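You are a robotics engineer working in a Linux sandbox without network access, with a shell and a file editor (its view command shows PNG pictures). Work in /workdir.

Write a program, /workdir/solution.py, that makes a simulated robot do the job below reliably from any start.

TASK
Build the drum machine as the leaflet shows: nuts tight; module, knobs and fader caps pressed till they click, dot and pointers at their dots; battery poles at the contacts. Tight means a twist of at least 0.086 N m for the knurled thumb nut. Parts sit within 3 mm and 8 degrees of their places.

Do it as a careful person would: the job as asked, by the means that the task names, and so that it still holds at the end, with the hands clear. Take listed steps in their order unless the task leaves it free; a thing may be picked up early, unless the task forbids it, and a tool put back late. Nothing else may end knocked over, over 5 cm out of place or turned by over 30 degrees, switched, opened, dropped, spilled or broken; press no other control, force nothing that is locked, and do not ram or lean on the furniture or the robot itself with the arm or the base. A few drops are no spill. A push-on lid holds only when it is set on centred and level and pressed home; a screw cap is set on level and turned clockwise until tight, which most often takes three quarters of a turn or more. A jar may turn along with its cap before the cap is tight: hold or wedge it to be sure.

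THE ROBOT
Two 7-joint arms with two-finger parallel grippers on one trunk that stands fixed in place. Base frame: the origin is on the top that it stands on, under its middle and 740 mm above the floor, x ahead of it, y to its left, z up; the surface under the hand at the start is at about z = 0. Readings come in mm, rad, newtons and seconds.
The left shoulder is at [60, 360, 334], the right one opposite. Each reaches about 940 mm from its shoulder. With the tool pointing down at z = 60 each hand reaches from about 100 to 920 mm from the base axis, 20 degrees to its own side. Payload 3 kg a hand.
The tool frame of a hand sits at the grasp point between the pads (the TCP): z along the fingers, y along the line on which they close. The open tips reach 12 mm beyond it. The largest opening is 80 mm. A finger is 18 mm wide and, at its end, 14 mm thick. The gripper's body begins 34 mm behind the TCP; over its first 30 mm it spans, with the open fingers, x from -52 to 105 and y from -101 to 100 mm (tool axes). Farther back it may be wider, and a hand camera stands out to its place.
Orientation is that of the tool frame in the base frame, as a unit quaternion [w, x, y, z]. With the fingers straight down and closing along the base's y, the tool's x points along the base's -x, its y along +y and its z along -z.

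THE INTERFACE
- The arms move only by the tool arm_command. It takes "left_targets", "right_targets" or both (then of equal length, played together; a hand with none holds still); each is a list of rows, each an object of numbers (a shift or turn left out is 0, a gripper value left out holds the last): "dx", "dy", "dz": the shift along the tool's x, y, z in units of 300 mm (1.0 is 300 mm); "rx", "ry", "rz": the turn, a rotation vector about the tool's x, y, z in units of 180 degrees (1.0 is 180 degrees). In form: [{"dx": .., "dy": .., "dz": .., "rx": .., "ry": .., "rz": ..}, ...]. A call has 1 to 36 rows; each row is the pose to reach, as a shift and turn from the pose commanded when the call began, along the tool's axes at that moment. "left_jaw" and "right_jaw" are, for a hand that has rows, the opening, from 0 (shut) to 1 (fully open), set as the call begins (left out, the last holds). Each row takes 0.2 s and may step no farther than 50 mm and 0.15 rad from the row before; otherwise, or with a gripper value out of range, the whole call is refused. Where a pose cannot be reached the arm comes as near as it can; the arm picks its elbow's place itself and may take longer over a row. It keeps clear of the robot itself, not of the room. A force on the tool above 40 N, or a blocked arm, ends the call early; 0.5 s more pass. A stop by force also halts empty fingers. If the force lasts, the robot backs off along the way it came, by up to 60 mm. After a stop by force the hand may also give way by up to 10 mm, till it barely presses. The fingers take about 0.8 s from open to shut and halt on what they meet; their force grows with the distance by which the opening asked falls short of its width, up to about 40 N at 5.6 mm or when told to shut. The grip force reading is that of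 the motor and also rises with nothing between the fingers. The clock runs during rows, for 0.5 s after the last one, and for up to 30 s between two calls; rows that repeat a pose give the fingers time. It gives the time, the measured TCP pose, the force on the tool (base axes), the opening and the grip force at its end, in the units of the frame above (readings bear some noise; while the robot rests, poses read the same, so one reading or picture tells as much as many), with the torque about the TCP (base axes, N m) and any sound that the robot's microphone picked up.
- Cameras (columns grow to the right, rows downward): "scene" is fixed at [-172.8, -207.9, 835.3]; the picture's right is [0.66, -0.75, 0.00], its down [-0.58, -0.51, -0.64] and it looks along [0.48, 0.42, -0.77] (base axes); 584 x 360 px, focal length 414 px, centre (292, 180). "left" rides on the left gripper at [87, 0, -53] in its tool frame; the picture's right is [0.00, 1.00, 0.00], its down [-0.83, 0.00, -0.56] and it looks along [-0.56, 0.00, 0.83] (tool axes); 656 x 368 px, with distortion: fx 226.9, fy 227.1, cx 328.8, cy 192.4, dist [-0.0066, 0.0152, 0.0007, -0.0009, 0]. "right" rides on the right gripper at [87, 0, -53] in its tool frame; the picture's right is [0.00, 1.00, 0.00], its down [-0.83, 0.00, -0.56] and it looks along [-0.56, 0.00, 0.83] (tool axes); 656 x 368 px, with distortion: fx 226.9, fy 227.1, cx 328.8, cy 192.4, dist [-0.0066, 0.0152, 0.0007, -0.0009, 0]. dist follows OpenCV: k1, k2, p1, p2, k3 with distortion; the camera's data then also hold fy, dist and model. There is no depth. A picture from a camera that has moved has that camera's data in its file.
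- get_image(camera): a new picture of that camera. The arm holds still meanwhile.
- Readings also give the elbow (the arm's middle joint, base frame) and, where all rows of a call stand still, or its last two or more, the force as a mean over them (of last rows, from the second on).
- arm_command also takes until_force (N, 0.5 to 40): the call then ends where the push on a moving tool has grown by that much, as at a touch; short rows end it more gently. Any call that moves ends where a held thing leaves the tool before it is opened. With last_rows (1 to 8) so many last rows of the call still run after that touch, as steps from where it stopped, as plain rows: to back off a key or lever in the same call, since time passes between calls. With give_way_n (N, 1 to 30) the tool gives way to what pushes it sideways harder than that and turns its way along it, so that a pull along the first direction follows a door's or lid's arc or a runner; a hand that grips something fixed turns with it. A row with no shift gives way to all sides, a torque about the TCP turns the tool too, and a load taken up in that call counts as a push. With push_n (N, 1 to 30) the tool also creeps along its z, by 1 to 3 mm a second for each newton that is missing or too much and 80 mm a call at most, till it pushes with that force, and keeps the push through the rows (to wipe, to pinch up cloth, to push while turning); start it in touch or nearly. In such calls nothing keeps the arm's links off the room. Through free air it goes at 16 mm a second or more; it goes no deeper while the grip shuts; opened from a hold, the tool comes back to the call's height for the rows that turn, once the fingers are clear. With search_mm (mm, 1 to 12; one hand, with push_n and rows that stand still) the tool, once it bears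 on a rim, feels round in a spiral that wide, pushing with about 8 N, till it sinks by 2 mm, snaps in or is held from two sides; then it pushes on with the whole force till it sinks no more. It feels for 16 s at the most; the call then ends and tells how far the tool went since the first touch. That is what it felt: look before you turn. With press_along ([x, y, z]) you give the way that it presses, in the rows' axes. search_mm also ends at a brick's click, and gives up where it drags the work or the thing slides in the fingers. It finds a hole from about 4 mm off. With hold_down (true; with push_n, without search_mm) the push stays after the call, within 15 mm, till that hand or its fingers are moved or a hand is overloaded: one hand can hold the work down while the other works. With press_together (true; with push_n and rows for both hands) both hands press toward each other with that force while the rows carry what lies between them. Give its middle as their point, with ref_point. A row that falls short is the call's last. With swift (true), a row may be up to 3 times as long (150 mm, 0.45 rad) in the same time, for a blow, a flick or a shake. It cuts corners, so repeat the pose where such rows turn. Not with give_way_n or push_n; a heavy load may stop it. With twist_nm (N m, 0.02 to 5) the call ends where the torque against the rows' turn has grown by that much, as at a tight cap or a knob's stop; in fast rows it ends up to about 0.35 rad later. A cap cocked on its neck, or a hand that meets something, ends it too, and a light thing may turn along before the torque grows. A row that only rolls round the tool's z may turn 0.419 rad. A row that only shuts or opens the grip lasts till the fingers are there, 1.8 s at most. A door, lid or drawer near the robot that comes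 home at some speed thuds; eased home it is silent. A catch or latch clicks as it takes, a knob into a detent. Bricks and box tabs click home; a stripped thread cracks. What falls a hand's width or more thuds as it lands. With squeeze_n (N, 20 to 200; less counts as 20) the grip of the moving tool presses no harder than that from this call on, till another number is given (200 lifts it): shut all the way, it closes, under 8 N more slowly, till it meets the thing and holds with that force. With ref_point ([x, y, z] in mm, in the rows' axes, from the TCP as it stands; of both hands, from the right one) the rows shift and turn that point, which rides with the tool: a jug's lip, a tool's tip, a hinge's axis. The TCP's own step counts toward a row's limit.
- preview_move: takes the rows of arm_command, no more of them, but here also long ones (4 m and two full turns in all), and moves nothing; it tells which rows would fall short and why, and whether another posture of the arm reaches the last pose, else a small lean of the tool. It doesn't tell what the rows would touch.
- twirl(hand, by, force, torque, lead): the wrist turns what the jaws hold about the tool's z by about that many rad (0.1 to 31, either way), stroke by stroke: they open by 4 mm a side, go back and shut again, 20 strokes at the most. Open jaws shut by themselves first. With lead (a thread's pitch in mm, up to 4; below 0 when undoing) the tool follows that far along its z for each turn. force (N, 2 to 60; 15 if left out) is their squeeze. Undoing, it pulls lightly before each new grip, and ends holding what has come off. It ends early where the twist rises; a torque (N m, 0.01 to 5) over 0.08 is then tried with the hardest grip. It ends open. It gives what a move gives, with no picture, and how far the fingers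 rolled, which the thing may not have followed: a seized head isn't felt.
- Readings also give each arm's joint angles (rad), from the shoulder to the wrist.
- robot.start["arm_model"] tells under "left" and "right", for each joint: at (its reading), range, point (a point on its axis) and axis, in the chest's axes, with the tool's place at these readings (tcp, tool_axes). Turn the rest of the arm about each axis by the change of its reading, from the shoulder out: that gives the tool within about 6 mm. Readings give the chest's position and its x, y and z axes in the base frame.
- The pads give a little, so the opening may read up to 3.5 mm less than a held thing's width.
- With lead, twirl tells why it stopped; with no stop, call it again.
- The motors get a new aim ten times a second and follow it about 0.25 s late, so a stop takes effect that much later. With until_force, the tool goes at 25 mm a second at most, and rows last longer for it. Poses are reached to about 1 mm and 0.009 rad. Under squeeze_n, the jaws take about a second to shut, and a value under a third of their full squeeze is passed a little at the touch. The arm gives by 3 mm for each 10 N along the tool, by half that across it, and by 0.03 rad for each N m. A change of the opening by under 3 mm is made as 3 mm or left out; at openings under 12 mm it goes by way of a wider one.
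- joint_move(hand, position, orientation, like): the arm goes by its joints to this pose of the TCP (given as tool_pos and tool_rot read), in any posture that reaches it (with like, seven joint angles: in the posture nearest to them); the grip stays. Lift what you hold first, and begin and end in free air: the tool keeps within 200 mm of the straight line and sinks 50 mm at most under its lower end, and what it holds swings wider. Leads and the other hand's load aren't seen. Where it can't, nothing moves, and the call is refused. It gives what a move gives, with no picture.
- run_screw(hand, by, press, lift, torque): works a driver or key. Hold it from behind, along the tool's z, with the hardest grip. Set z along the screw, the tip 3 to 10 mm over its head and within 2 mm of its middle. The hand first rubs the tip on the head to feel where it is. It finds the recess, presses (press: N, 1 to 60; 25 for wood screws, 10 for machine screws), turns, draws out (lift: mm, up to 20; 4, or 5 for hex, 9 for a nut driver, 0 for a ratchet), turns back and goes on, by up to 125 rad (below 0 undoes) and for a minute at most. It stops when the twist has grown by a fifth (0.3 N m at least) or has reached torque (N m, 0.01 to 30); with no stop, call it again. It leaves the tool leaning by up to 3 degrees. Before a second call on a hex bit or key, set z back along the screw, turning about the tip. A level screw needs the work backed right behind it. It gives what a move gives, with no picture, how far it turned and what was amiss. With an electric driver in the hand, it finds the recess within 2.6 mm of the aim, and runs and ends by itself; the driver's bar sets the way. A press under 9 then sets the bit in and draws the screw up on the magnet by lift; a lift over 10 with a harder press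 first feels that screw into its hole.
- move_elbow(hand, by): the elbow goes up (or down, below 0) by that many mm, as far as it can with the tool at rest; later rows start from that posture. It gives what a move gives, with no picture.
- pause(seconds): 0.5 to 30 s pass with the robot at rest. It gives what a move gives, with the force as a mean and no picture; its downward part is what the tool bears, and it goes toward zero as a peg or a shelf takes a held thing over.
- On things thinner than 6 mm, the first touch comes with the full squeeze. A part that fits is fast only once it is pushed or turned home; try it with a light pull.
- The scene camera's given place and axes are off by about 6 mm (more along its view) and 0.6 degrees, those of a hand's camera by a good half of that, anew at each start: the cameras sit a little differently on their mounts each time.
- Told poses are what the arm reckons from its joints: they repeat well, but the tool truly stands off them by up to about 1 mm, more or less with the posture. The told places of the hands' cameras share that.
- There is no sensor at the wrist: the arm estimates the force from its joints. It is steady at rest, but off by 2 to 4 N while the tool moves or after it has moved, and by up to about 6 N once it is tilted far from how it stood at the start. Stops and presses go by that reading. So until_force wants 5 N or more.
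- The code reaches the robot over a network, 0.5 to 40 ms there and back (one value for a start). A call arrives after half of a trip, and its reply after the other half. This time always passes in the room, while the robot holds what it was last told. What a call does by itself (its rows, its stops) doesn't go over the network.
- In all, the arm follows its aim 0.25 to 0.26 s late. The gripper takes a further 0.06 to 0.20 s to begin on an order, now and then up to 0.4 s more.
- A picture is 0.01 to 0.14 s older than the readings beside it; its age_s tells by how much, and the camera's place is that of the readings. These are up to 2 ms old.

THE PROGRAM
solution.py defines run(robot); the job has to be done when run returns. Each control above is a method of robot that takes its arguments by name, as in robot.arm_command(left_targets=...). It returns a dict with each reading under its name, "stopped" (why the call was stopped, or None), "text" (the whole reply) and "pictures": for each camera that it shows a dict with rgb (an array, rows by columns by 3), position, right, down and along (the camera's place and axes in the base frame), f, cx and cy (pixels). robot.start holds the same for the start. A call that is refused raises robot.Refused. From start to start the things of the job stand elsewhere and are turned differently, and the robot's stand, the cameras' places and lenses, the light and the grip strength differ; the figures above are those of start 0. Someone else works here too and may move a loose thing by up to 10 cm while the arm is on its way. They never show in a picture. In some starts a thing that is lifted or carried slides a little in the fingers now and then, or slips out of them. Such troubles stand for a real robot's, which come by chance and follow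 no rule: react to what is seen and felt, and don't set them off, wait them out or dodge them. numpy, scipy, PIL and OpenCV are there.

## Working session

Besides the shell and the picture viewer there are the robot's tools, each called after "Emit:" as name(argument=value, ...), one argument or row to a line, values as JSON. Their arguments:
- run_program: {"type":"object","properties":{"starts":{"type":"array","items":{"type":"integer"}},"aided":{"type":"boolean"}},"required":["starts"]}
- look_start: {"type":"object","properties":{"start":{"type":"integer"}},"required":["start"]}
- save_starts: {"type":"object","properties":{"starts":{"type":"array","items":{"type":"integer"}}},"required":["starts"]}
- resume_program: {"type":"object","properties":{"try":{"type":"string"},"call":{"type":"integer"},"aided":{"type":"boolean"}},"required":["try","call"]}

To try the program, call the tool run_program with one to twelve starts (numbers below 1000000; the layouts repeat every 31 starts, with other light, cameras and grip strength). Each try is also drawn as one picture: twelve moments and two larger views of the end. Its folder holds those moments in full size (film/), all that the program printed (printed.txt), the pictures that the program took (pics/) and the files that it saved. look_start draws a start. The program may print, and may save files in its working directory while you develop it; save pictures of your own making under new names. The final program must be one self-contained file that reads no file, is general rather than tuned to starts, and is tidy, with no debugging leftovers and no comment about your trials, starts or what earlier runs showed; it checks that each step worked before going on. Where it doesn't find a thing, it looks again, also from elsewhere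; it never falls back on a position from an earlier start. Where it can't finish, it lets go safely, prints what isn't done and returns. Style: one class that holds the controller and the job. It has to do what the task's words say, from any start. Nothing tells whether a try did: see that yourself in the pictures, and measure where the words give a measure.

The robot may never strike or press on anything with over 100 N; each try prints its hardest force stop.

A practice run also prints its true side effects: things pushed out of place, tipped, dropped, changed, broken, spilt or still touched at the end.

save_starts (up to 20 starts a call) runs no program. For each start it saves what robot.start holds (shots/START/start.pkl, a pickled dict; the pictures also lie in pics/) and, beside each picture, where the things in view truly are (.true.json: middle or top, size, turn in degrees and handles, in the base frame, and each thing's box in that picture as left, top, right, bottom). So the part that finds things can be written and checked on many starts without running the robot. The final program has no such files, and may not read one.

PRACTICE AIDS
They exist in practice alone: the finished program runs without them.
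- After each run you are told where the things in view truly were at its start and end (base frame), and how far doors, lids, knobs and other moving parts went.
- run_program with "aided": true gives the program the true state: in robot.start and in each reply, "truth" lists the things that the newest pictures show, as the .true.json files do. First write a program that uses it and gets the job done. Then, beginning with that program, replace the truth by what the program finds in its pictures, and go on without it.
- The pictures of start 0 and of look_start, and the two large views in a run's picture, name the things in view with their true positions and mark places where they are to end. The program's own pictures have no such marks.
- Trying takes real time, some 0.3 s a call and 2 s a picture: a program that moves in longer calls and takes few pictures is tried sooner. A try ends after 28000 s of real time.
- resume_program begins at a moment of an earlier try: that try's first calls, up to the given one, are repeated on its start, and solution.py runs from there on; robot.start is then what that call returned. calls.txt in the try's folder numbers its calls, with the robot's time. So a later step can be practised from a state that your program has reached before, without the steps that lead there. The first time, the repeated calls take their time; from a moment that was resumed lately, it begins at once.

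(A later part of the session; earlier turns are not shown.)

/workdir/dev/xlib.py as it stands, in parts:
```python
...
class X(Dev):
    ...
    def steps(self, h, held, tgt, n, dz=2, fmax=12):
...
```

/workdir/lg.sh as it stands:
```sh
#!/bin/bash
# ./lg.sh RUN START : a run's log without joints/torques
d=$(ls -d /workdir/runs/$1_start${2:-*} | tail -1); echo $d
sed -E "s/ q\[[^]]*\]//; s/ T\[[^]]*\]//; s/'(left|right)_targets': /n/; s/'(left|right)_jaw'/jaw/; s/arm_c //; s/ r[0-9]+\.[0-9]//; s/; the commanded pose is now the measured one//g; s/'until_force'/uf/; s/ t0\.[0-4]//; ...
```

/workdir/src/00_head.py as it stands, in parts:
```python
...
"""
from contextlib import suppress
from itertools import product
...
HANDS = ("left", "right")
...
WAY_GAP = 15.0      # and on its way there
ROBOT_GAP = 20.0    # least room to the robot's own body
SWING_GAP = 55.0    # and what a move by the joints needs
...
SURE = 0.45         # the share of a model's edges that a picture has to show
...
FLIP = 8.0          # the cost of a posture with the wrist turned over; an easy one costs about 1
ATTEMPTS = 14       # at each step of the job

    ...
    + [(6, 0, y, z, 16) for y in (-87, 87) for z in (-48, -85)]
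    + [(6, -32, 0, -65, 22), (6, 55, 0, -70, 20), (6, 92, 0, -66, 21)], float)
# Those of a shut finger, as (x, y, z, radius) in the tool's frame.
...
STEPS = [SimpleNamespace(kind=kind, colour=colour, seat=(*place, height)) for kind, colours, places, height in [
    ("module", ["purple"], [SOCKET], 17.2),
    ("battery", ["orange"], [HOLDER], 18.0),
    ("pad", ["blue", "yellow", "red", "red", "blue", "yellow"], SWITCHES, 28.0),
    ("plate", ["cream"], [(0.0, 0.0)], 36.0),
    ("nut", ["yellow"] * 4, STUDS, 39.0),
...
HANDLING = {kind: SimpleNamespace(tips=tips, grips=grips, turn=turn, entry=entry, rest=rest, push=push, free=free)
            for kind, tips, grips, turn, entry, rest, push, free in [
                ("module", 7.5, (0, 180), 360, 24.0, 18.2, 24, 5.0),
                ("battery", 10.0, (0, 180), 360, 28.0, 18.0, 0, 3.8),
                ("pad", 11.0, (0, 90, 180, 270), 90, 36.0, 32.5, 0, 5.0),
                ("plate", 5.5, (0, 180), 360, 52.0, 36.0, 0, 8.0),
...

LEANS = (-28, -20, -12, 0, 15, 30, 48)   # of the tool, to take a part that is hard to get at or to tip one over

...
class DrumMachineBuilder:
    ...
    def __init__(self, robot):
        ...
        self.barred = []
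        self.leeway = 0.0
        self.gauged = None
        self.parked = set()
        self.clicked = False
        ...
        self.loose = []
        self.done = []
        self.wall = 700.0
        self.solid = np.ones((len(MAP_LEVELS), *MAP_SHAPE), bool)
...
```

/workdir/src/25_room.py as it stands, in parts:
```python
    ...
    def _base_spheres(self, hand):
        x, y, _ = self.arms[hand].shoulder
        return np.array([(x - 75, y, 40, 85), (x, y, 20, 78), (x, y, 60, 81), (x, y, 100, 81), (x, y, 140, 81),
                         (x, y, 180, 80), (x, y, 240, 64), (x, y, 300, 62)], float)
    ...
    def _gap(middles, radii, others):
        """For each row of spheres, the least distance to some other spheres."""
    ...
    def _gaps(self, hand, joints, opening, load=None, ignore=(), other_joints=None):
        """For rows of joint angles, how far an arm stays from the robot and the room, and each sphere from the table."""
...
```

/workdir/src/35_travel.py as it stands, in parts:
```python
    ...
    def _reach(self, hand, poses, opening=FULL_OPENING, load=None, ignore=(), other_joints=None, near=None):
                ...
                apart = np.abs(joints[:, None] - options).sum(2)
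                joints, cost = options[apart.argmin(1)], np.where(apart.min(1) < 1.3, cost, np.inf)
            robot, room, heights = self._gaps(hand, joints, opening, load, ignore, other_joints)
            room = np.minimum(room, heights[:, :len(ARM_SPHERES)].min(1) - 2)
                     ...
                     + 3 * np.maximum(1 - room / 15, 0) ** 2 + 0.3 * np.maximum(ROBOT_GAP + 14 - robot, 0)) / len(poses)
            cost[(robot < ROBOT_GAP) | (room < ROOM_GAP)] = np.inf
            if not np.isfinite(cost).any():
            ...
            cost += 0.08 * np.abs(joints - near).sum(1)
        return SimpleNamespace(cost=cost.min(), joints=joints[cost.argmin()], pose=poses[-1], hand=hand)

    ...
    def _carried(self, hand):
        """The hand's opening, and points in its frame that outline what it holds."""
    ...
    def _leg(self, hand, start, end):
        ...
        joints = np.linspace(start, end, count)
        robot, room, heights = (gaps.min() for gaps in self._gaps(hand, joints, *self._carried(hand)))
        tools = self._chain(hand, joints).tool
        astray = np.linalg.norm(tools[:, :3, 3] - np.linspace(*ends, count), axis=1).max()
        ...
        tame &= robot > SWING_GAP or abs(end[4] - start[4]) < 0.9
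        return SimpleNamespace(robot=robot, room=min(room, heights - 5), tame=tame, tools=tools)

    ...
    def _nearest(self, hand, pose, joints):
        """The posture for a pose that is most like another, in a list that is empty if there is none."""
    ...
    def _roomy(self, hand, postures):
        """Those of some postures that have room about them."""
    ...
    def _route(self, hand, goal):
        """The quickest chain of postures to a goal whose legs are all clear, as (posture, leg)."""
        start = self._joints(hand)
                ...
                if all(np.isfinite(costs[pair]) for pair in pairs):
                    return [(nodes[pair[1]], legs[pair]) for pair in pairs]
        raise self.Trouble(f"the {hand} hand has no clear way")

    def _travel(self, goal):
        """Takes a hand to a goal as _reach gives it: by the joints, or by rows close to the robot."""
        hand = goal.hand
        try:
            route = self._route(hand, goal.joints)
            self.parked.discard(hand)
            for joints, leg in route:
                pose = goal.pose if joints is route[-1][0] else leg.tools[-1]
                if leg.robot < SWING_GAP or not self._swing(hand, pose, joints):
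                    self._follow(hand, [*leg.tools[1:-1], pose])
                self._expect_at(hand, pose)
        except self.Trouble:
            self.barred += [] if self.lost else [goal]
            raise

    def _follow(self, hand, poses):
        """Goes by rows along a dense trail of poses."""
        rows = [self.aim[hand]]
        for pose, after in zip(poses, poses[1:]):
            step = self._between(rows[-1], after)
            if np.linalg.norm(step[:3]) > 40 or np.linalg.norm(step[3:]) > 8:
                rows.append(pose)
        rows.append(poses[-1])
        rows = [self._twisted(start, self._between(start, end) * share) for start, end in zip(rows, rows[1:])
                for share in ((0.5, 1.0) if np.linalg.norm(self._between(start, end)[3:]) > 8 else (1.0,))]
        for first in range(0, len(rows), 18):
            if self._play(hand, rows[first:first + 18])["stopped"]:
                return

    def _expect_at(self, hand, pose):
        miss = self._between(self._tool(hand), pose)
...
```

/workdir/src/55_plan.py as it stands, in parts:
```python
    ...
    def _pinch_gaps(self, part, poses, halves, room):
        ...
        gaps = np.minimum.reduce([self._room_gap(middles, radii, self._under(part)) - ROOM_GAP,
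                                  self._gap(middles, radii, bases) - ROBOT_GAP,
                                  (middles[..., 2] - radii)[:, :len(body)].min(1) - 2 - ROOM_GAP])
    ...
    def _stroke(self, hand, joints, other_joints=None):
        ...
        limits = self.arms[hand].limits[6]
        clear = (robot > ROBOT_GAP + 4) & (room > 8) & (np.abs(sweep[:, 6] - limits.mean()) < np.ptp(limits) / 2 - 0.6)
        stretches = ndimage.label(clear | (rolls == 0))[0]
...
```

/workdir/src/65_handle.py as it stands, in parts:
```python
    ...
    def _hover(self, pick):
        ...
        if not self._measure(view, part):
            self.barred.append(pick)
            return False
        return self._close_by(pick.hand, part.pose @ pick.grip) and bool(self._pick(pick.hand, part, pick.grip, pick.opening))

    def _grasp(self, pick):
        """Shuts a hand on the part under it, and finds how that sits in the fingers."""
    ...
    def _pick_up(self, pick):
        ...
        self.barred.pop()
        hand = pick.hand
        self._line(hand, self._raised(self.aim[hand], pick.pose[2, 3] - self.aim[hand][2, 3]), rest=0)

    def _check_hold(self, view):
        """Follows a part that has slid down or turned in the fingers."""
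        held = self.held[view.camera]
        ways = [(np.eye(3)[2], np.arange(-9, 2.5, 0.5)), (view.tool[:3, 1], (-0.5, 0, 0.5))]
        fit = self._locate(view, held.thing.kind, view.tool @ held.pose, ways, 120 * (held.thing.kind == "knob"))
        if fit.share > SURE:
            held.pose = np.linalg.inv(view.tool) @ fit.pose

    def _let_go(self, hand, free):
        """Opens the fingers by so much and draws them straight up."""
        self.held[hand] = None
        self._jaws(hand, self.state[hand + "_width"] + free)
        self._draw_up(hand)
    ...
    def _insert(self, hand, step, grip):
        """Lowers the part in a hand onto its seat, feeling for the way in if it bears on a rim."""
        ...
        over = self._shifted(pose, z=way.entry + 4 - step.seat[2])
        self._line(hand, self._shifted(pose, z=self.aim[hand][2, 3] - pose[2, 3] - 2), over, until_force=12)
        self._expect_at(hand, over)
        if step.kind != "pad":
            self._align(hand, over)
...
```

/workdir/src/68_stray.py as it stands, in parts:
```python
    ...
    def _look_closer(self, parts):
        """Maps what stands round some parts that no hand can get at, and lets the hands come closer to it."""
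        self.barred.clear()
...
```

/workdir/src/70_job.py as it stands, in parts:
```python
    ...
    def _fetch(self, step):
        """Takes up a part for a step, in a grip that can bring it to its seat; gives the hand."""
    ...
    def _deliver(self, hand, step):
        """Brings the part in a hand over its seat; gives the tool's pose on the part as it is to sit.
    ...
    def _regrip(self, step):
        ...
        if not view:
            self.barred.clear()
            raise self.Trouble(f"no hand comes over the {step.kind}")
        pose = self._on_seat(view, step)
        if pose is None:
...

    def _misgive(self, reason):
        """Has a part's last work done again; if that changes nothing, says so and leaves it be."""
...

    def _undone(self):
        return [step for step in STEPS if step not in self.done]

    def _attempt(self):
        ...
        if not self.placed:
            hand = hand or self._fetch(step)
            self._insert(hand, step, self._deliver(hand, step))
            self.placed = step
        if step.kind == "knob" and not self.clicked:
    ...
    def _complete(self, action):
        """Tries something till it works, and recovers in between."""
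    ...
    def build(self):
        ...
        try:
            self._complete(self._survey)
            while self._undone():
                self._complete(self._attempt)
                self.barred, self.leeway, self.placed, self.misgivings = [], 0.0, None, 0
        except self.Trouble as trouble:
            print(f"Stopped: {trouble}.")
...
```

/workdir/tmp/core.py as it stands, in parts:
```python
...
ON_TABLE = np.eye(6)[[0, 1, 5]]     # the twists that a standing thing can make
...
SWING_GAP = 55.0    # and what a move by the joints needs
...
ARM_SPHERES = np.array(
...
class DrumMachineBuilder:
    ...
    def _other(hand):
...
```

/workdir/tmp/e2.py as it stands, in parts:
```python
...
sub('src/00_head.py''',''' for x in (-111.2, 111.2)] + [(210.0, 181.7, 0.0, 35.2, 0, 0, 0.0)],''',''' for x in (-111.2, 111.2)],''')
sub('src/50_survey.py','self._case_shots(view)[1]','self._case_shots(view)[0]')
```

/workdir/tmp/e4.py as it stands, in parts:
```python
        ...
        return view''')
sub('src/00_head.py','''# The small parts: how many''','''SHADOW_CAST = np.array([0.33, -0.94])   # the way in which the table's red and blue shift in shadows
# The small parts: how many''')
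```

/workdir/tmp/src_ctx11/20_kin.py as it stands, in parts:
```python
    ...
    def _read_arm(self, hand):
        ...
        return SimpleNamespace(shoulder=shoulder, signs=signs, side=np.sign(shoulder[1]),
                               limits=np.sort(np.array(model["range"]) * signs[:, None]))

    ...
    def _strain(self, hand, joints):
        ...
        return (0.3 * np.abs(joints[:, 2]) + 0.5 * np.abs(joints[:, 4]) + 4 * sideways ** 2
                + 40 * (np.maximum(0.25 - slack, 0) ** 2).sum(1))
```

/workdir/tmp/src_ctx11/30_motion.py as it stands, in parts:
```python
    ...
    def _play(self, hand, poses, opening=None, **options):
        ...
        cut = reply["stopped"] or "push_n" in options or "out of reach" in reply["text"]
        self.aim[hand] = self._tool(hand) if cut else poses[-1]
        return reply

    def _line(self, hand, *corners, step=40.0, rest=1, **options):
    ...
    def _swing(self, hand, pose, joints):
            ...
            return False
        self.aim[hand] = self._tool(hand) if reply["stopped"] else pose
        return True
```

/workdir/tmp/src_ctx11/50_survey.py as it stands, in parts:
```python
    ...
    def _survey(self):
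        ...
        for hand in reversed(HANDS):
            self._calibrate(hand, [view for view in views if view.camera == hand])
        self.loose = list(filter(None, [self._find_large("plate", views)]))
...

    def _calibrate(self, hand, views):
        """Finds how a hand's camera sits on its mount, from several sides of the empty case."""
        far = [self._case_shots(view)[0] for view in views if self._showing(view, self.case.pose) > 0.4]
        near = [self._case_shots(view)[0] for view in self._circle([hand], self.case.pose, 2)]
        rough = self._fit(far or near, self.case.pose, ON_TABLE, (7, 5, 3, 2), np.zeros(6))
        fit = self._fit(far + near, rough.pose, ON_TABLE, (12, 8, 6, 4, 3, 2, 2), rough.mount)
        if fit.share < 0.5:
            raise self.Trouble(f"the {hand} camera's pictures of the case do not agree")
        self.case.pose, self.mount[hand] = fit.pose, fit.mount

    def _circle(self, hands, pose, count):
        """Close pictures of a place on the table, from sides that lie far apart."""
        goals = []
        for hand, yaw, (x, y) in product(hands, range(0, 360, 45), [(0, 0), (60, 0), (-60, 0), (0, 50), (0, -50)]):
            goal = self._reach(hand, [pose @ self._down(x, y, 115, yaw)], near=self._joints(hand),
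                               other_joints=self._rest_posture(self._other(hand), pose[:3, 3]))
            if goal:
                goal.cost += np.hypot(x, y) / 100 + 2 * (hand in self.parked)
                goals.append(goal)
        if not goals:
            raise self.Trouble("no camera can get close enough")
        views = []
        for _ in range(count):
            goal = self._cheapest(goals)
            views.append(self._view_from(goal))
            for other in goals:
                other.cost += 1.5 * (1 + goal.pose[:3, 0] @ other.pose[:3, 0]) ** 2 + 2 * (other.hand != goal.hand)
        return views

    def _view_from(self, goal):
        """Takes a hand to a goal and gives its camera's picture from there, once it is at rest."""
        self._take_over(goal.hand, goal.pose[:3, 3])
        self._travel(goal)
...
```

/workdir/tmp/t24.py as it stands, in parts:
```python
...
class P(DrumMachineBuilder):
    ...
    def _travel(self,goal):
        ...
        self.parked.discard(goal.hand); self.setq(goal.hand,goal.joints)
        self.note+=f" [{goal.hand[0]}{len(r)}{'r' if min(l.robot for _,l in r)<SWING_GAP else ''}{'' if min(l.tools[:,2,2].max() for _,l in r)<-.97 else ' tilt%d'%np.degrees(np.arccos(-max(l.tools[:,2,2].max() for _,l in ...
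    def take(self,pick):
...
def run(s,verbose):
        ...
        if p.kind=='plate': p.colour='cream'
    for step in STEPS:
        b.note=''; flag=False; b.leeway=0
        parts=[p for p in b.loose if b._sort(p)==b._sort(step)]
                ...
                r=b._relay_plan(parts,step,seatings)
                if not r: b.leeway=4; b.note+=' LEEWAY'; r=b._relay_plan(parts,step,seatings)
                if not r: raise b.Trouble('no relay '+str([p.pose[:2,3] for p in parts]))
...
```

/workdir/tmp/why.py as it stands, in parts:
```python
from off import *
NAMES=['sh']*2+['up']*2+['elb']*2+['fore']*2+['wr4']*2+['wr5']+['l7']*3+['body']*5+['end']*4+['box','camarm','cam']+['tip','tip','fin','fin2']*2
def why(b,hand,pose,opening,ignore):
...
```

View /workdir/tmp/a.png

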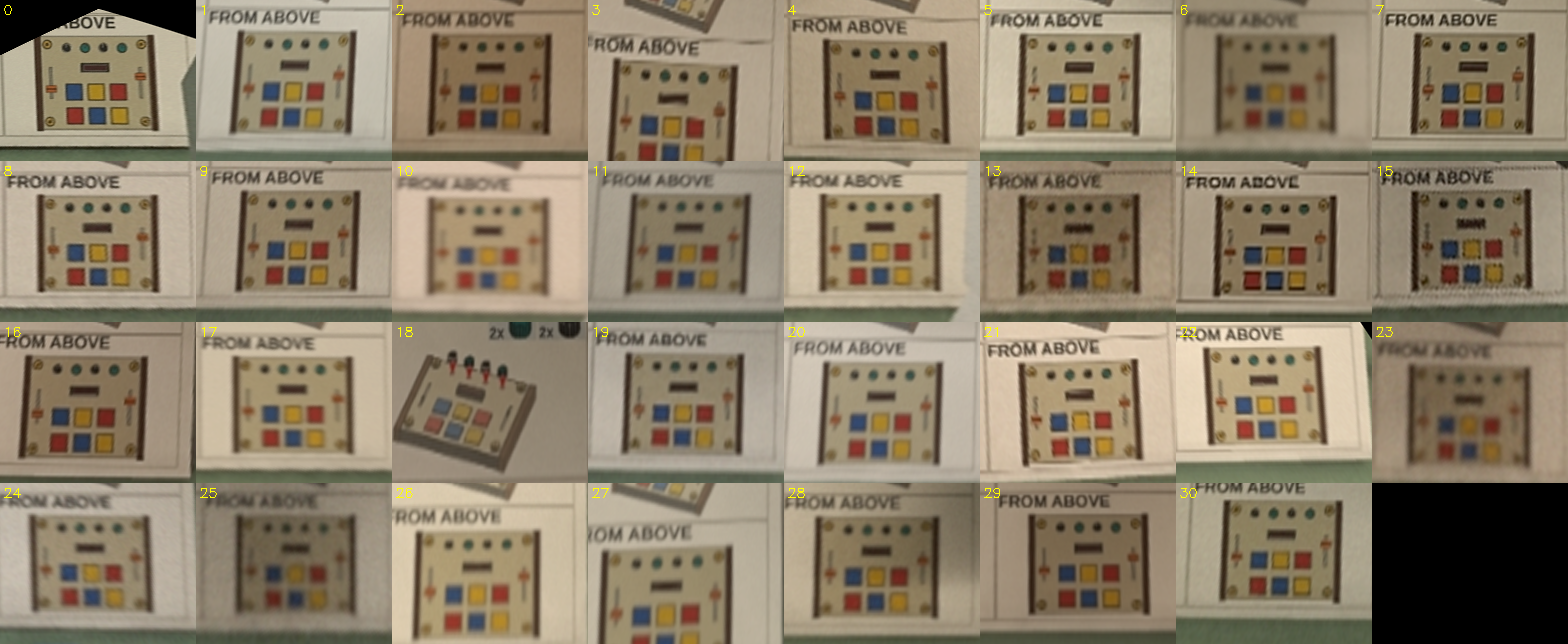

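```bash
cd /workdir; ./lg.sh 040 86 | awk '/^STEP 6/{f=1} f{print}' | cut -c1-150 | tail -n +34 | head -12; ./lg.sh 040 90 | awk '/^STEP 2/{f=1} /^STEP 3/{f=0} f{print}' | cut -c1-150 | head -40
```

```text
 TRUTH drum machine case [295.0, 321.0, 26.0] -111.0 0 [0.0, 52.0]
 TRUTH blue drum pad [232.0, 345.0, 40.0] -111.0 9 [28.0, 51.0]
TROUBLE attempt the pad does not sit right @ ['_verify', '_verify', '_misgive']
STEP 6 pad blue t434 real 459 call 262
REGRIP
TROUBLE attempt no hand comes over the pad @ ['_regrip', '_regrip']
STEP 6 pad blue t434 real 459 call 262
REGRIP
TROUBLE attempt no hand comes over the pad @ ['_regrip', '_regrip']
STEP 6 pad blue t434 real 460 call 262
REGRIP
TROUBLE attempt no hand comes over the pad @ ['_regrip', '_regrip']
STEP 2 pad blue t225 real 248 call 129
 HOVER right [364.72 -117.02 -0. ] y6.0 grip [0. 0. 23.] y-0.0 t0.0 w 42 cost 0.2
 #130 joint r {} -> [364.9 -117.2 98. ] y5.8 F[0.1, 1.2, 1.1] w29.2 g0.0 t227 
 #131 r {n1} -> [364.9 -117.2 98. ] y5.8 F[-0.1, 0.6, 1.2] w29.2 g0.0 t228 
 #132 pic 33 right hover pad
MOVED pad red [439.01 40.03] [440.93 50.77]
 fit 1 3 [364.68 -116.69 0. ] y4.1 d [-0.04 0.33 0. 0. 0. -0.95] 64 1.0
 #133 r {uf: 12, n4, jaw: 42.0} -> [364.9 -116.7 22.7] y3.9 F[-0.6, 0.6, 0.4] w42.1 g0.1 t232 
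 #134 r {'squeeze_n': 200, n1, jaw: 0.0} -> [365. -116.7 22.8] y3.9 F[-0.8, 1.2, 0.2] w27.7 g41.7 t233 
 #135 pic 34 right grasp pad
 fit 1 2 [364.18 -116.19 0.81] y4.1 d [-0.22 -0.03 0.38 0. 0. 0. ] 16 0.53
 HELD [0.78 -0.57 21.99] y-0.2
 #136 r {n2} -> [364.4 -117. 97.8] y3.9 F[-0.2, 0.1, 0.7] w27.7 g42.0 t234 
 #137 joint l {} -> [319.1 789.2 670.9] y54.4 t6.3 F[1.5, -0.1, 0.3] w3.9 g0.1 t236 
 #138 joint r {} -> [218.2 111.5 97.5] y-6.3 t0.5 F[0.9, 0.1, 0.3] w27.3 g41.8 t237 
 #139 r {n1} -> [218.5 111.3 97.2] y-6.3 F[0.4, -0.5, 0.2] w27.3 g41.6 t238 
 #140 pic 35 right seat pad
 fit 1 2 [217.78 111.99 77.76] y-6.2 d [0. 0. 0.55 0. 0. 0. ] 13 0.46
 HOLD pad [0. 0. 2.55 -0. -0. -0. ]
 fit 2 3 [262.49 125.43 0. ] y-6.4 d [-0.2 0.2 0. 0. 0. -0.22] 214 0.7
 fit 1 6 [262.57 125.42 0.09] y-6.3 d [0.08 -0.01 0.09 -0.03 -0.01 0.13] 162 0.86
 #141 r {uf: 12, n3} -> [218.8 111.8 59.1] y-6.3 F[-0.7, 0.8, 0.5] w27.3 g41.9 t240 
 #142 r {uf: 9, n5} -> [218.7 112.3 55.2] y-6.3 F[-0.8, 0.6, 2.0] w27.3 g42.1 t242 STOP stopped in row 4 (right hand): TOUCH 
 INSERTED pad foot-rest 3.2 off [0.14 0.68 7.67 0.02 0.03 0.16]
TROUBLE attempt the pad does not go into its seat @ ['_insert', '_insert']
 #143 r {n4} -> [218.6 111.7 96.6] y-6.3 F[0.0, 0.2, -0.5] w27.3 g41.8 t243 
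STEP 2 pad blue t243 real 267 call 143
 #144 joint r {} -> [218.8 111.6 94.6] y-6.3 F[0.6, 0.9, 0.2] w27.3 g42.1 t244 
 #145 r {n1} -> [218.7 111.5 94.5] y-6.3 F[0.7, 0.9, 0.4] w27.3 g41.8 t245 
 #146 pic 36 right seat pad
 fit 1 2 [217.92 111.68 68.17] y-6.2 d [-0. -0.01 0.11 0. 0. 0. ] 32 1.0
 HOLD pad [-0.06 -0.51 -6.89 -0. -0. -0. ]
 fit 2 3 [262.53 125.14 0. ] y-6.3 d [-0.03 -0.28 0. 0. 0. 0.01] 235 0.74
 fit 1 6 [262.5 125.07 0.29] y-6.1 d [-0.03 -0.07 0.29 0.02 -0.01 0.25] 182 0.9
 #147 r {uf: 12, n3} -> [218.4 111.8 66.9] y-6.3 F[0.1, 1.6, 0.6] w27.3 g42.1 t247 
 #148 r {uf: 9, n5} -> [218.3 111.6 58.6] y-6.3 F[1.0, 1.1, -0.5] w27.3 g41.5 t248 
 INSERTED pad foot-rest -0.5 off [-0.3 0.04 3.99 0.09 0.03 -0.1 ]
 #149 r {n1, jaw: 32.3} -> [218.3 111.6 58.6] y-6.3 F[1.0, 1.0, -0.3] w32.4 g0.1 t249 
 #150 r {n3} -> [218.7 111.5 96.7] y-6.3 F[0.1, -0.5, 0.7] w32.4 g0.0 t250 
 #151 pic 37 right verify pad
```

```bash
cd /workdir/tmp; cat > t73.py <<'E'
from why import *
import collections
P,O,W=pickle.load(open('probe.pkl','rb')); P=P.copy(); P[:,:2,3]+=[60,-360]
b=builder(5)
extra=[((60.1,-228.9,28.,-108.8,-28),42),((61.2,-220.2,40.3,-107.8,-20),42.5),((52.3,-233.2,43.3,-103.5,-29.5),47),((60.4,-228.9,26.9,-108.4,-28),42),((60.7,-220.6,38.4,-107.4,-19.8),42.5),((163.5,-241.2,99.3,-101.4,0),30),((160.6,-237.6,96.9,-101.9,0),30)]
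P=np.vstack([P,[b._down(*e) for e,_ in extra]]); O=np.r_[O,[o for _,o in extra]]
body=ARM_SPHERES[ARM_SPHERES[:,0]==6,1:]; N=NAMES[11:]
own=b._base_spheres('right'); R=collections.defaultdict(list)
for k,(p,o) in enumerate(zip(P,O)):
    f=FINGER_SPHERES+[0,o/2,0,0]; S=np.vstack([body,f,f*[1,-1,1,1]]); M=b._apply(p,S[:,:3])
    G=np.linalg.norm(M[:,None]-own[:,:3],axis=2)-S[:,3:]-own[:,3]
    add=np.array([{'tip':9,'box':5}.get(n,0) for n in N])
    i=(G.min(1)-add).argmin(); az=np.degrees(np.arctan2(M[i,1]+360,M[i,0]-60))
    R[N[i]].append((round(az),round(M[i,2]),round(G[i].min()),'*' if k>=len(W) else ''))
for n,r in R.items(): print(n,len(r),' '.join(f'{a},{z}:{g}{s}' for a,z,g,s in sorted(r)))
E
python3 t73.py
```

```text
box 43 -18,84:23 -12,123:30 -11,94:22 -10,92:22 -7,90:18 -5,94:23 -4,125:19 -2,93:18 -1,128:23 0,93:20 0,170:8 2,128:18 3,78:23 6,97:27 7,87:19 8,82:23 8,169:29 10,92:20 10,94:22 10,126:23 13,86:26 20,96:26 22,79:22 22,165:62 23,81:21 25,168:40 27,170:15 29,166:56 38,96:28 40,172:14 41,172:15 42,97:28 42,164:30* 43,97:31 44,162:30* 45,95:28 45,97:27 46,87:29 51,86:27 51,128:26 52,132:28 91,110:29* 91,112:30*
l7 2 2,144:15 21,144:14
cam 68 -30,137:12 -29,125:12 -28,167:7 -19,126:15 -18,127:10 -17,126:11 -17,126:12 -17,135:11 -17,165:-11 -16,167:4 -13,134:15 -13,205:-3 -12,121:15 -11,164:11 -9,136:12 -9,204:-8 -8,160:14 -7,114:15 -6,134:10 -5,126:14 -5,169:-3 -4,136:12 -2,125:15 -1,123:13 2,124:15 4,121:12 6,202:-13 7,115:15 9,210:-1 11,126:13 11,137:17 12,123:14 14,120:15 15,206:-13 16,120:13 18,124:15 19,135:13 23,171:-2 23,211:0 25,132:15 27,205:-16 29,130:16 31,208:-13 32,125:19 32,133:16 34,88:16 34,123:16 36,209:-8 39,133:14 39,171:1 40,81:21 41,134:16 42,171:12 43,98:16 43,132:19 44,206:-3 47,169:8 48,109:19 48,135:19 49,97:20 53,166:14 54,130:18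 55,171:-15 56,120:18 57,87:21 60,138:19 67,144:19 68,137:19
tip 28 -14,25:21 -10,16:10 -9,100:20 -7,25:21 -5,13:28 -4,60:23 -3,12:30 -1,22:31 0,13:24 1,16:9 5,22:24 5,100:19 6,58:22 6,97:23 14,58:27 33,59:23 37,23:28 37,97:23 42,45:30 44,53:34 50,97:22 53,97:27 53,98:26 55,13:23 55,58:25 78,24:34* 78,25:34* 80,41:29*
body 38 -12,77:17 -9,90:15 -6,162:15 -5,80:19 -5,120:19 -3,84:22 -3,89:18 -1,161:19 1,80:16 6,80:18 7,166:13 8,166:47 9,125:21 11,81:18 18,166:30 23,75:19 26,166:57 31,126:15 44,123:22 48,126:16 48,166:36 48,166:57 53,79:17 57,161:21 60,89:18 63,165:18 66,84:19 67,81:17 70,163:21 71,163:20 72,121:20 74,126:13 75,80:15 77,126:13 84,79:15 84,124:18 88,78:16 90,90:20
end 1 -15,56:20
```

```bash
cd /workdir; rm -rf tmp/src_ctx12; cp -r src tmp/src_ctx12; cd tmp; python3 - <<'E'
from ed import *
func('src/50_survey.py','_calibrate','''
    def _calibrate(self, hand, views):
        """Finds how a hand's camera sits on its mount, from several sides of the empty case.

        The board is found in each picture by itself first; then one mount has to explain them all.
        """
        def misses(values):
            placed = self._apply(self._twisted(self.case.pose, values[:3] @ ON_TABLE), points)
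            return np.concatenate([values[3:] * np.repeat([0.1, 1.0], 3)]
                                  + [(self._project(view, placed, values[3:]) - pixels).ravel() for view, pixels in seen])

        views = [view for view in views if self._showing(view, self.case.pose) > 0.4] + self._circle([hand], self.case.pose, 3)
        shots = [self._case_shots(view)[0] for view in views]
        ways = list(zip(np.eye(3), (range(-14, 15, 2), range(-14, 15, 2), (-6, 0, 6))))
        fits = [self._fit([shot], self._hunt([shot], self.case.pose, ways), np.eye(6), (5, 3, 2, 2), stiffness=0.1)
                for shot in shots]
        points = self._board_edges()[::8, :3]
        seen = [(view, self._project(view, self._apply(fit.pose, points))) for view, fit in zip(views, fits) if fit.share > 0.65]
        rough = least_squares(misses, np.zeros(9), loss="soft_l1").x
        fit = self._fit(shots, self._twisted(self.case.pose, rough[:3] @ ON_TABLE), ON_TABLE, (3, 2, 2), rough[3:])
        if len(seen) < 3 or fit.share < 0.65:
            raise self.Trouble(f"the {hand} camera's pictures of the case do not agree")
        self.case.pose, self.mount[hand] = fit.pose, fit.mount
''')
func('src/50_survey.py','_circle','''
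    def _circle(self, hands, pose, count):
        """Close pictures of a place on the table, from sides that lie far apart."""
        goals = []
        for hand, yaw, (x, y) in product(hands, range(0, 360, 45), [(0, 0), (70, 0), (-70, 0), (0, 70), (0, -70)]):
            goal = self._reach(hand, [pose @ self._down(x, y, 115, yaw)], near=self._joints(hand),
                               other_joints=self._rest_posture(self._other(hand), pose[:3, 3]))
            if goal:
                goal.cost += np.hypot(x, y) / 100 + 2 * (hand in self.parked) + max(SWING_GAP - goal.gap, 0) / 4
                goals.append(goal)
        views = []
        for _ in range(min(count + 3, len(goals))):
            goal = self._cheapest(goals)
            goals.remove(goal)
            with suppress(self.Trouble):
                views.append(self._view_from(goal))
            if len(views) == count:
                break
            for other in goals:
                other.cost += 1.5 * (1 + goal.pose[:3, 0] @ other.pose[:3, 0]) ** 2 + 2 * (other.hand != goal.hand)
        return views
''')
E
grep -n "goals.remove\|_circle(" ../src/*.py
```

```text
../src/50_survey.py:43:        views = [view for view in views if self._showing(view, self.case.pose) > 0.4] + self._circle([hand], self.case.pose, 3)
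../src/50_survey.py:56:    def _circle(self, hands, pose, count):
../src/50_survey.py:68:            goals.remove(goal)
../src/68_stray.py:50:        for view in self._circle(HANDS, self._pose(*middle[:2]), 3):
../src/68_stray.py:98:            views = self._circle(HANDS, self._pose(*self._middle(part)[:2]), 4)
../src/70_job.py:45:        for view in self._circle([hand], self.case.pose, 3) if steps else []:
```

```bash
cd /workdir/tmp; python3 - <<'E'
from ed import *
sub('src/50_survey.py','''        for _ in range(min(count + 3, len(goals))):
            goal = self._cheapest(goals)
            goals.remove(goal)
            with suppress(self.Trouble):
                views.append(self._view_from(goal))
            if len(views) == count:
                break
            for other in goals:
                other.cost += 1.5 * (1 + goal.pose[:3, 0] @ other.pose[:3, 0]) ** 2 + 2 * (other.hand != goal.hand)
        return views''','''        for _ in range(min(count + 3, len(goals))):
            goal, *goals = sorted(goals, key=lambda goal: goal.cost)
            with suppress(self.Trouble):
                views.append(self._view_from(goal))
            if len(views) == count:
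                break
            for other in goals:
                other.cost += 1.5 * (1 + goal.pose[:3, 0] @ other.pose[:3, 0]) ** 2 + 2 * (other.hand != goal.hand)
        if not views:
            raise self.Trouble("no camera can get close enough")
        return views''')
# robot limits
sub('src/00_head.py','''    + [(6, -32, 0, -65, 22), (6, 55''','''    + [(6, -42, y, z, 15) for y in (-10, 10) for z in (-55, -75)] + [(6, 55''')
sub('src/00_head.py','ROBOT_GAP = 20.0    # least room to the robot\'s own body','ROBOT_GAP = 20.0    # least room to the robot\'s own body, to begin with')
sub('src/00_head.py','LEANS = (-28, -20, -12, 0, 15, 30, 48)','LEANS = (-34, -27, -20, -12, 0, 15, 30, 48)')
sub('src/00_head.py','ATTEMPTS = 14 ','ATTEMPTS = 20 ')
sub('src/00_head.py','''        self.leeway = 0.0
''','''        self.leeway = 0.0
        self.berth = ROBOT_GAP
''')
sub('src/25_room.py','(x, y, 20, 78), (x, y, 60, 81)','(x, y, 20, 87), (x, y, 60, 85)')
sub('src/20_kin.py','''limits=np.sort(np.array(model["range"]) * signs[:, None]))''','''limits=np.sort(np.array(model["range"]) * signs[:, None]) + [0.05, -0.05])''')
sub('src/20_kin.py','np.maximum(0.25 - slack, 0)','np.maximum(0.2 - slack, 0)')
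sub('src/20_kin.py','+ 40 * (np','+ 60 * (np')
sub('src/65_handle.py','np.ptp(limits) / 2 - 0.6','np.ptp(limits) / 2 - 0.55') if 'np.ptp(limits)' in open('/workdir/src/65_handle.py').read() else sub('src/55_plan.py','np.ptp(limits) / 2 - 0.6','np.ptp(limits) / 2 - 0.55')
sub('src/55_plan.py','self._gap(middles, radii, bases) - ROBOT_GAP,','self._gap(middles, radii, bases) - self.berth,')
sub('src/55_plan.py','(robot > ROBOT_GAP + 4)','(robot > self.berth + 4)')
sub('src/35_travel.py','''                joints, cost = options[apart.argmin(1)], np.where(apart.min(1) < 1.3, cost, np.inf)
''','''                joints, apart = options[apart.argmin(1)], apart.min(1)
                cost = np.where(apart < 1.3, cost + 6 * np.maximum(apart - 0.6, 0), np.inf)
''')
sub('src/35_travel.py','cost[(robot < ROBOT_GAP) |','cost[(robot < self.berth) |')
sub('src/35_travel.py','''        return SimpleNamespace(cost=cost.min(), joints=joints[cost.argmin()], pose=poses[-1], hand=hand)''','''        best = cost.argmin()
        return SimpleNamespace(cost=cost[best], joints=joints[best], gap=robot[best], pose=poses[-1], hand=hand)''')
sub('src/35_travel.py','''        robot, room, heights = (gaps.min() for gaps in self._gaps(hand, joints, *self._carried(hand)))
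''','''        gaps = self._gaps(hand, joints, *self._carried(hand))
        robot, room, heights = map(np.min, gaps)
''')
sub('src/35_travel.py','tame=tame, tools=tools)','tame=tame, tools=tools, joints=joints, gaps=gaps[0])')
sub('src/35_travel.py','whose legs are all clear, as (posture, leg)."""','whose legs are all clear, as those legs."""')
sub('src/35_travel.py','return [(nodes[pair[1]], legs[pair]) for pair in pairs]','return [legs[pair] for pair in pairs]')
func('src/35_travel.py','_travel','''
    def _travel(self, goal):
        """Takes a hand to a goal as _reach gives it."""
        try:
            route = self._route(goal.hand, goal.joints)
            self.parked.discard(goal.hand)
            route[-1].tools[-1] = goal.pose
            for leg in route:
                self._cover(goal.hand, leg)
        except self.Trouble:
            self.barred += [] if self.lost else [goal]
            raise

    def _cover(self, hand, leg):
        """Goes along a leg: by the joints where it is well clear of the robot, and by rows elsewhere."""
        reached = 0
        for least in (SWING_GAP, 2 * SWING_GAP):
            stretches = ndimage.find_objects(ndimage.label(leg.gaps > least)[0])
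            clear, = max(stretches, key=lambda stretch: stretch[0].stop - stretch[0].start, default=[slice(0, 0)])
            if clear.stop - clear.start > min(len(leg.gaps) - 1, 5):
                self._follow(hand, leg.tools[reached + 1:clear.start + 1])
                reached = clear.start
                if self._swing(hand, leg.tools[clear.stop - 1], leg.joints[clear.stop - 1]):
                    reached = clear.stop - 1
                    break
        self._follow(hand, leg.tools[reached + 1:])
''')
func('src/35_travel.py','_follow','''
    def _follow(self, hand, poses):
        """Goes by rows along a dense trail of poses."""
        rows = [self.aim[hand]]
        for pose, after in zip(poses, poses[1:]):
            step = self._between(rows[-1], after)
            if np.linalg.norm(step[:3]) > 40 or np.linalg.norm(step[3:]) > 8:
                rows.append(pose)
        rows += list(poses[-1:])
        rows = [self._twisted(start, self._between(start, end) * share) for start, end in zip(rows, rows[1:])
                for share in ((0.5, 1.0) if np.linalg.norm(self._between(start, end)[3:]) > 8 else (1.0,))]
        for first in range(0, len(rows), 18):
            self._play(hand, rows[first:first + 18])
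            self._expect_at(hand, rows[first:first + 18][-1])
''')
sub('src/30_motion.py','''        self.aim[hand] = self._tool(hand) if reply["stopped"] else pose
        return True''','''        self.aim[hand] = self._tool(hand) if reply["stopped"] else pose
        self._expect_at(hand, pose)
        return True''')
sub('src/30_motion.py','''        self.aim[hand] = self._tool(hand) if cut else poses[-1]
''','''        self.aim[hand] = self._tool(hand) if cut else poses[-1]
        self.berth += 4 * ("would meet" in reply["text"])
''')
E
sed -i "s/\['box','camarm','cam'\]/['box']*4+['camarm','cam']/" why.py; sed -i 's/for _,l in r)/for l in r)/g' t24.py; grep -n 'ROBOT_GAP' ../src/*.py | cut -c1-170
```

```text
../src/00_head.py:32:ROBOT_GAP = 20.0    # least room to the robot's own body, to begin with
../src/00_head.py:163:        self.berth = ROBOT_GAP
../src/35_travel.py:29:                     + 3 * np.maximum(1 - room / 15, 0) ** 2 + 0.3 * np.maximum(ROBOT_GAP + 14 - robot, 0)) / len(poses)
../src/35_travel.py:102:        return postures[(robot > ROBOT_GAP + 15) & (room > WAY_GAP)]
../src/35_travel.py:130:                            or leg.robot < min([ROBOT_GAP + 12] + [end.robot - 3 for end in tight])):
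```

```bash
cd /workdir/tmp; python3 - <<'E'
from ed import *
sub('src/35_travel.py','(robot > ROBOT_GAP + 15)','(robot > self.berth + 15)')
sub('src/35_travel.py','min([ROBOT_GAP + 12]','min([self.berth + 12]')
func('src/35_travel.py','_travel','''
    def _travel(self, goal):
        """Takes a hand to a goal as _reach gives it. The plate may swing down in the fingers, so it goes higher."""
        hand = goal.hand
        stops = []
        if self.held[hand] and self.held[hand].thing.kind == "plate":
            stops = [near for joints in (self._joints(hand), goal.joints)
                     for near in self._nearest(hand, self._shifted(self._chain(hand, joints).tool[0], z=45), joints)
                     if np.abs(near - joints).max() < 0.5 and len(self._roomy(hand, near))]
        try:
            for stop in [*stops, goal.joints]:
                route = self._route(hand, stop)
                self.parked.discard(hand)
                if stop is goal.joints:
                    route[-1].tools[-1] = goal.pose
                for leg in route:
                    self._cover(hand, leg)
        except self.Trouble:
            self.barred += [] if self.lost else [goal]
            raise
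''')
func('src/65_handle.py','_check_hold','''
    def _check_hold(self, view):
        """Follows a part that has slid down or turned in the fingers."""
        held = self.held[view.camera]
        kind = held.thing.kind
        ways = [(np.eye(3)[2], np.arange(-9, 2.5, 0.5)), (view.tool[:3, 1], (-0.5, 0, 0.5))]
        fits = [self._locate(view, kind, view.tool @ self._pose(pitch=swing) @ held.pose, ways, 120 * (kind == "knob"))
                for swing in (range(-30, 31, 10) if kind == "plate" else [0])]
        fit = max(fits, key=lambda fit: fit.matched)
        if fit.share > SURE:
            held.pose = np.linalg.inv(view.tool) @ fit.pose
''')
sub('src/68_stray.py','''        self.barred.clear()
        self.leeway = min(self.leeway + 2, 6)
''','''        self._relent()
''')
sub('src/68_stray.py','''that no hand can get at, and lets the hands come closer to it."""''','''that no hand can get at."""''')
sub('src/70_job.py','''            self.barred.clear()
''','''            self._relent()
''')
sub('src/70_job.py','''    def _misgive(self''','''    def _relent(self):
        """Lets the hands come closer to things, and in the end try again what has failed."""
        self.leeway = min(self.leeway + 2, 6)
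        self.berth -= 4
        if self.berth < ROBOT_GAP - 8:
            self.berth, self.barred = ROBOT_GAP, []

    def _misgive(self''')
sub('src/70_job.py','''    def _undone(self):
        return [step for step in STEPS if step not in self.done]
''','''    def _arrange(self):
        """Puts those pads first that a hand can hardly set in without a finger on the next seat in the row."""
        def rank(step):
            costs = [seating.cost for hand in HANDS if step.kind == "pad" for seating in self._seatings(hand, step)
                     if abs(seating.grip[0, 1]) < 0.5]
            return list(HANDLING).index(step.kind), -max(min(costs, default=np.inf), FLIP / 2)

        self.steps.sort(key=rank)

    def _undone(self):
        return [step for step in self.steps if step not in self.done]
''')
sub('src/70_job.py','''            self._complete(self._survey)
''','''            self._complete(self._survey)
            self._arrange()
''')
sub('src/70_job.py','''                self.barred, self.leeway, self.placed, self.misgivings = [], 0.0, None, 0
''','''                self.barred, self.leeway, self.berth = [], 0.0, ROBOT_GAP
                self.placed, self.misgivings = None, 0
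''')
sub('src/00_head.py','''        self.done = []
''','''        self.steps = list(STEPS)
        self.done = []
''')
# a seat that a hand could not get down to is barred
sub('src/70_job.py','''            hand = hand or self._fetch(step)
            self._insert(hand, step, self._deliver(hand, step))
''','''            hand = hand or self._fetch(step)
            self._insert(hand, step, self._deliver(hand, step))
''')
sub('src/65_handle.py','''        self._line(hand, self._shifted(pose, z=self.aim[hand][2, 3] - pose[2, 3] - 2), over, until_force=12)
        self._expect_at(hand, over)
''','''        with self._trying(hand, self.aim[hand]):
            self._line(hand, self._shifted(pose, z=self.aim[hand][2, 3] - pose[2, 3] - 2), over, until_force=12)
            self._expect_at(hand, over)
''')
sub('src/65_handle.py','''        self.barred.append(pick)
        self._grasp(pick)
        self.barred.pop()
        hand = pick.hand
''','''        hand = pick.hand
        with self._trying(hand, pick.pose):
            self._grasp(pick)
''')
sub('src/35_travel.py','''        try:
            for stop in [*stops, goal.joints]:''','''        with self._trying(hand, goal.pose):
            for stop in [*stops, goal.joints]:''')
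sub('src/35_travel.py','''                    self._cover(hand, leg)
        except self.Trouble:
            self.barred += [] if self.lost else [goal]
            raise
''','''                    self._cover(hand, leg)

    @contextmanager
    def _trying(self, hand, pose):
        """Bars a hand from a pose if what it tries there does not work out."""
        try:
            yield
        except self.Trouble:
            self.barred += [] if self.lost else [SimpleNamespace(hand=hand, pose=pose)]
            raise
''')
sub('src/00_head.py','import suppress','import contextmanager, suppress')
E
sed -i 's/    for step in STEPS:/    b._arrange()\n    for step in b.steps:/; s/b.leeway=0$/b.leeway=0; b.berth=ROBOT_GAP/; s/if not r: b.leeway=4;/if not r: b.leeway=4; b.berth=12;/' t24.py; cd ..; ./build.sh dev/xlib.py dev/full.py; time tmp/all.sh 16 28 24 26
```

```text
2428 solution.py
 16 battery orange RELAY left [479 78.] y60 grip [ 2 6 20.55] y-90 w58 c4.8/5 -> [460 120.] y60 [l1] [l1] [l1] [l1] left cost 1 pick [460 120.] q5 -0.0->-0.0
 16 pad blue RELAY left [ 198 -328.] y48 grip [10 0 20.37] y-180 t20 w42 c4.0/5 -> [ 320 -280.] y48 [r1] [l1 tilt19] [l1 tilt20] [l1 tilt20] [r1] [l1] left cost 1 pick [ 320 -280.] q5 0.0->0.0
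 16 nut yellow LEEWAY TROUBLE no relay [array([ 183.53, -398.57])]
 16 knob teal RELAY left [ 411 -381.] y-0 grip [ 0 2 16.86] y-105 t20 w30 c4.1/4 -> [ 460 -300.] y-0 [r1] [l1 tilt20] [l1 tilt20] [l1 tilt20] [r1] [l1] left cost 1 pick [ 460 -300.] q5 0.0->0.0
16 llrrllllrlll!llllll case [309 -26.] y-82 cpu 18
 24 module purple RELAY left [454 330.] y72 grip [ 0 -2 18.99] y-90 t15 w52 c2.7/3 -> [460 60.] y72 [l2] [l1 tilt15] [l2] [r2] [l1] [r1] right cost 2 pick [460 60.] q5 0.0->0.0
 24 battery orange RELAY left [490 612.] y132 grip [ 2 0 17.55] y-90 w58 c1.6/2 -> [460 100.] y132 [r2] [l1] [l2] [l2] [r2] [l1] [r1] right cost 2 pick [460 100.] q5 0.0->0.0
 24 pad red [r2] [l2] [l3r] left cost 19 pick [284 121.] q5 0.0->-2.8
 24 pad blue [l5r] [r2] [l1] [r2r] right cost 24 pick [489 203.] q5 -0.0->-1.4
 24 pad yellow [r2r] [l1] [r2r] right cost 9 pick [518 -3.] q5 -0.0->-0.2
 24 pad red RELAY left [109 -57.] y60 grip [-2 -2 17.26] y45 t20 w53 c3.8/4 -> [200 40.] y60 [r2r] [l2 tilt19] [l1 tilt19] [l2 tilt19] [r2] [l1] [r1r] right cost 4 pick [200 40.] q5 0.0->-0.0
 24 plate cream [r2r] [l2] [l3] left cost 14 pick [234 639.] q5 -0.0->2.6
 24 nut yellow RELAY left [256 -83.] y-0 grip [ 0 2 17.74] y-90 t12 w29 c3.4/3 -> [240 -40.] y-0 [l1] [l1] [l2] [r2] [l1] [r1r] right cost 12 pick [240 -40.] q5 -0.0->0 stroke ((15), (50))
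 24 nut yellow RELAY right [353 -70.] y-0 grip [ 1 3 17.28] y-105 t20 w29 c3.7/4 -> [220 -60.] y-0 [r1r tilt19] [l1] [r1 tilt20] [r1 tilt20] [l1] [r1] right cost 2 pick [220 -60.] q5 0.0->0 stroke ((75), (175))
 24 nut yellow RELAY right [432 -90.] y-0 grip [ 2 4 16.69] y-120 t27 w29 c5.4/5 -> [420 -60.] y-0 [r1 tilt26] [r1 tilt26] [r2] [l2] [l2 tilt31] left cost 18 pick [420 -60.] q5 -0.0->2 stroke ((90), (165))
 24 cap orange [r2] [l2] [l2 tilt31] left cost 12 pick [398 83.] q5 -0.0->2.6
24 rrlrrrrrllrrlrrrrlr case [295 320.] y-110 cpu 39
 28 module purple RELAY right [467 117.] y114 grip [-0 0 19.3] y-90 w52 c2.1/2 -> [400 280.] y114 [l1] [r2] [l1] [r1] [r1] [l1] [r1] right cost 1 pick [400 280.] q5 -0.0->-0.0
 28 pad blue LEEWAY RELAY left [ 52 -248.] y66 grip [18 0 18 ] y-180 t27 w42 c8.3/12 -> [ 400 -100.] y66 [r2] [l3r] [r1] [l2r tilt26] [l2] [r2] [r1] right cost 1 pick [ 400 -100.] q5 0.0->-0.0
 28 plate cream RELAY left [315 408.] y-58 grip [ 0 31 19.09] y90 t15 w68 c2.5/2 -> [320 360.] y-58 [l1 tilt14] [l1 tilt14] [l2] [r2] [l1] [r1r] right cost 2 pick [345 375.] q5 -0.0->-0.0
 28 nut yellow RELAY left [ 348 -274.] y-0 grip [-1 3 17.28] y-75 t20 w29 c3.7/4 -> [ 300 -120.] y-0 [r2] [l2] [r1] [l1 tilt20] [l2] [r2] [r1] right cost 3 pick [ 300 -120.] q5 -0.0->0 stroke ((15), (240))
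 28 knob teal RELAY left [ 408 -278.] y-0 grip [ 1 3 19.68] y-105 t20 w30 c3.4/4 -> [ 460 -240.] y-0 [r2] [l2] [l1 tilt20] [l2] [r2] [l1] [r1] right cost 2 pick [ 460 -240.] q5 0.0->-0.0
28 rrrrrrrlrrrrrrrrrrr case [264 125.] y-6 cpu 26
 26 module purple RELAY left [577 362.] y30 grip [ 0 1 19 ] y-90 t12 w52 c2.5/3 -> [540 440.] y30 [l2] [l1] [l1] [l1] left cost 1 pick [540 440.] q5 0.0->0.0
 26 pad blue [l2] [r4] [l1] [r2] right cost 7 pick [99 87.] q5 -1.3->0.0
 26 pad red RELAY left [ 107 -158.] y54 grip [-0 0 17.8] y180 w42 c1.6/2 -> [ 320 -180.] y54 [r2] [l2] [r1] [l1] [l2] [r2] [l1] [r1] right cost 3 pick [ 320 -180.] q5 0.0->-0.0
 26 pad blue LEEWAY RELAY left [ 169 -300.] y78 grip [18 0 18 ] y180 t27 w42 c8.4/12 -> [ 360 -200.] y78 [r2] [l2r] [r1] [l2r tilt27] [l1 tilt26] [l1] left cost 2 pick [ 360 -200.] q5 0.0->-0.0
 26 cap orange RELAY right [ 497 -111.] y54 grip [-8 0 17.49] y0 t12 w25 c3.6/4 -> [ 460 -120.] y54 [r1] [r1] [r1] [r1] right cost 0 pick [ 460 -120.] q5 -0.0->0.0
26 llrrrrllrrrrrrrrrrr case [307 101.] y-84 cpu 24
real	0m59.025s
user	1m42.265s
sys	0m6.219s
```

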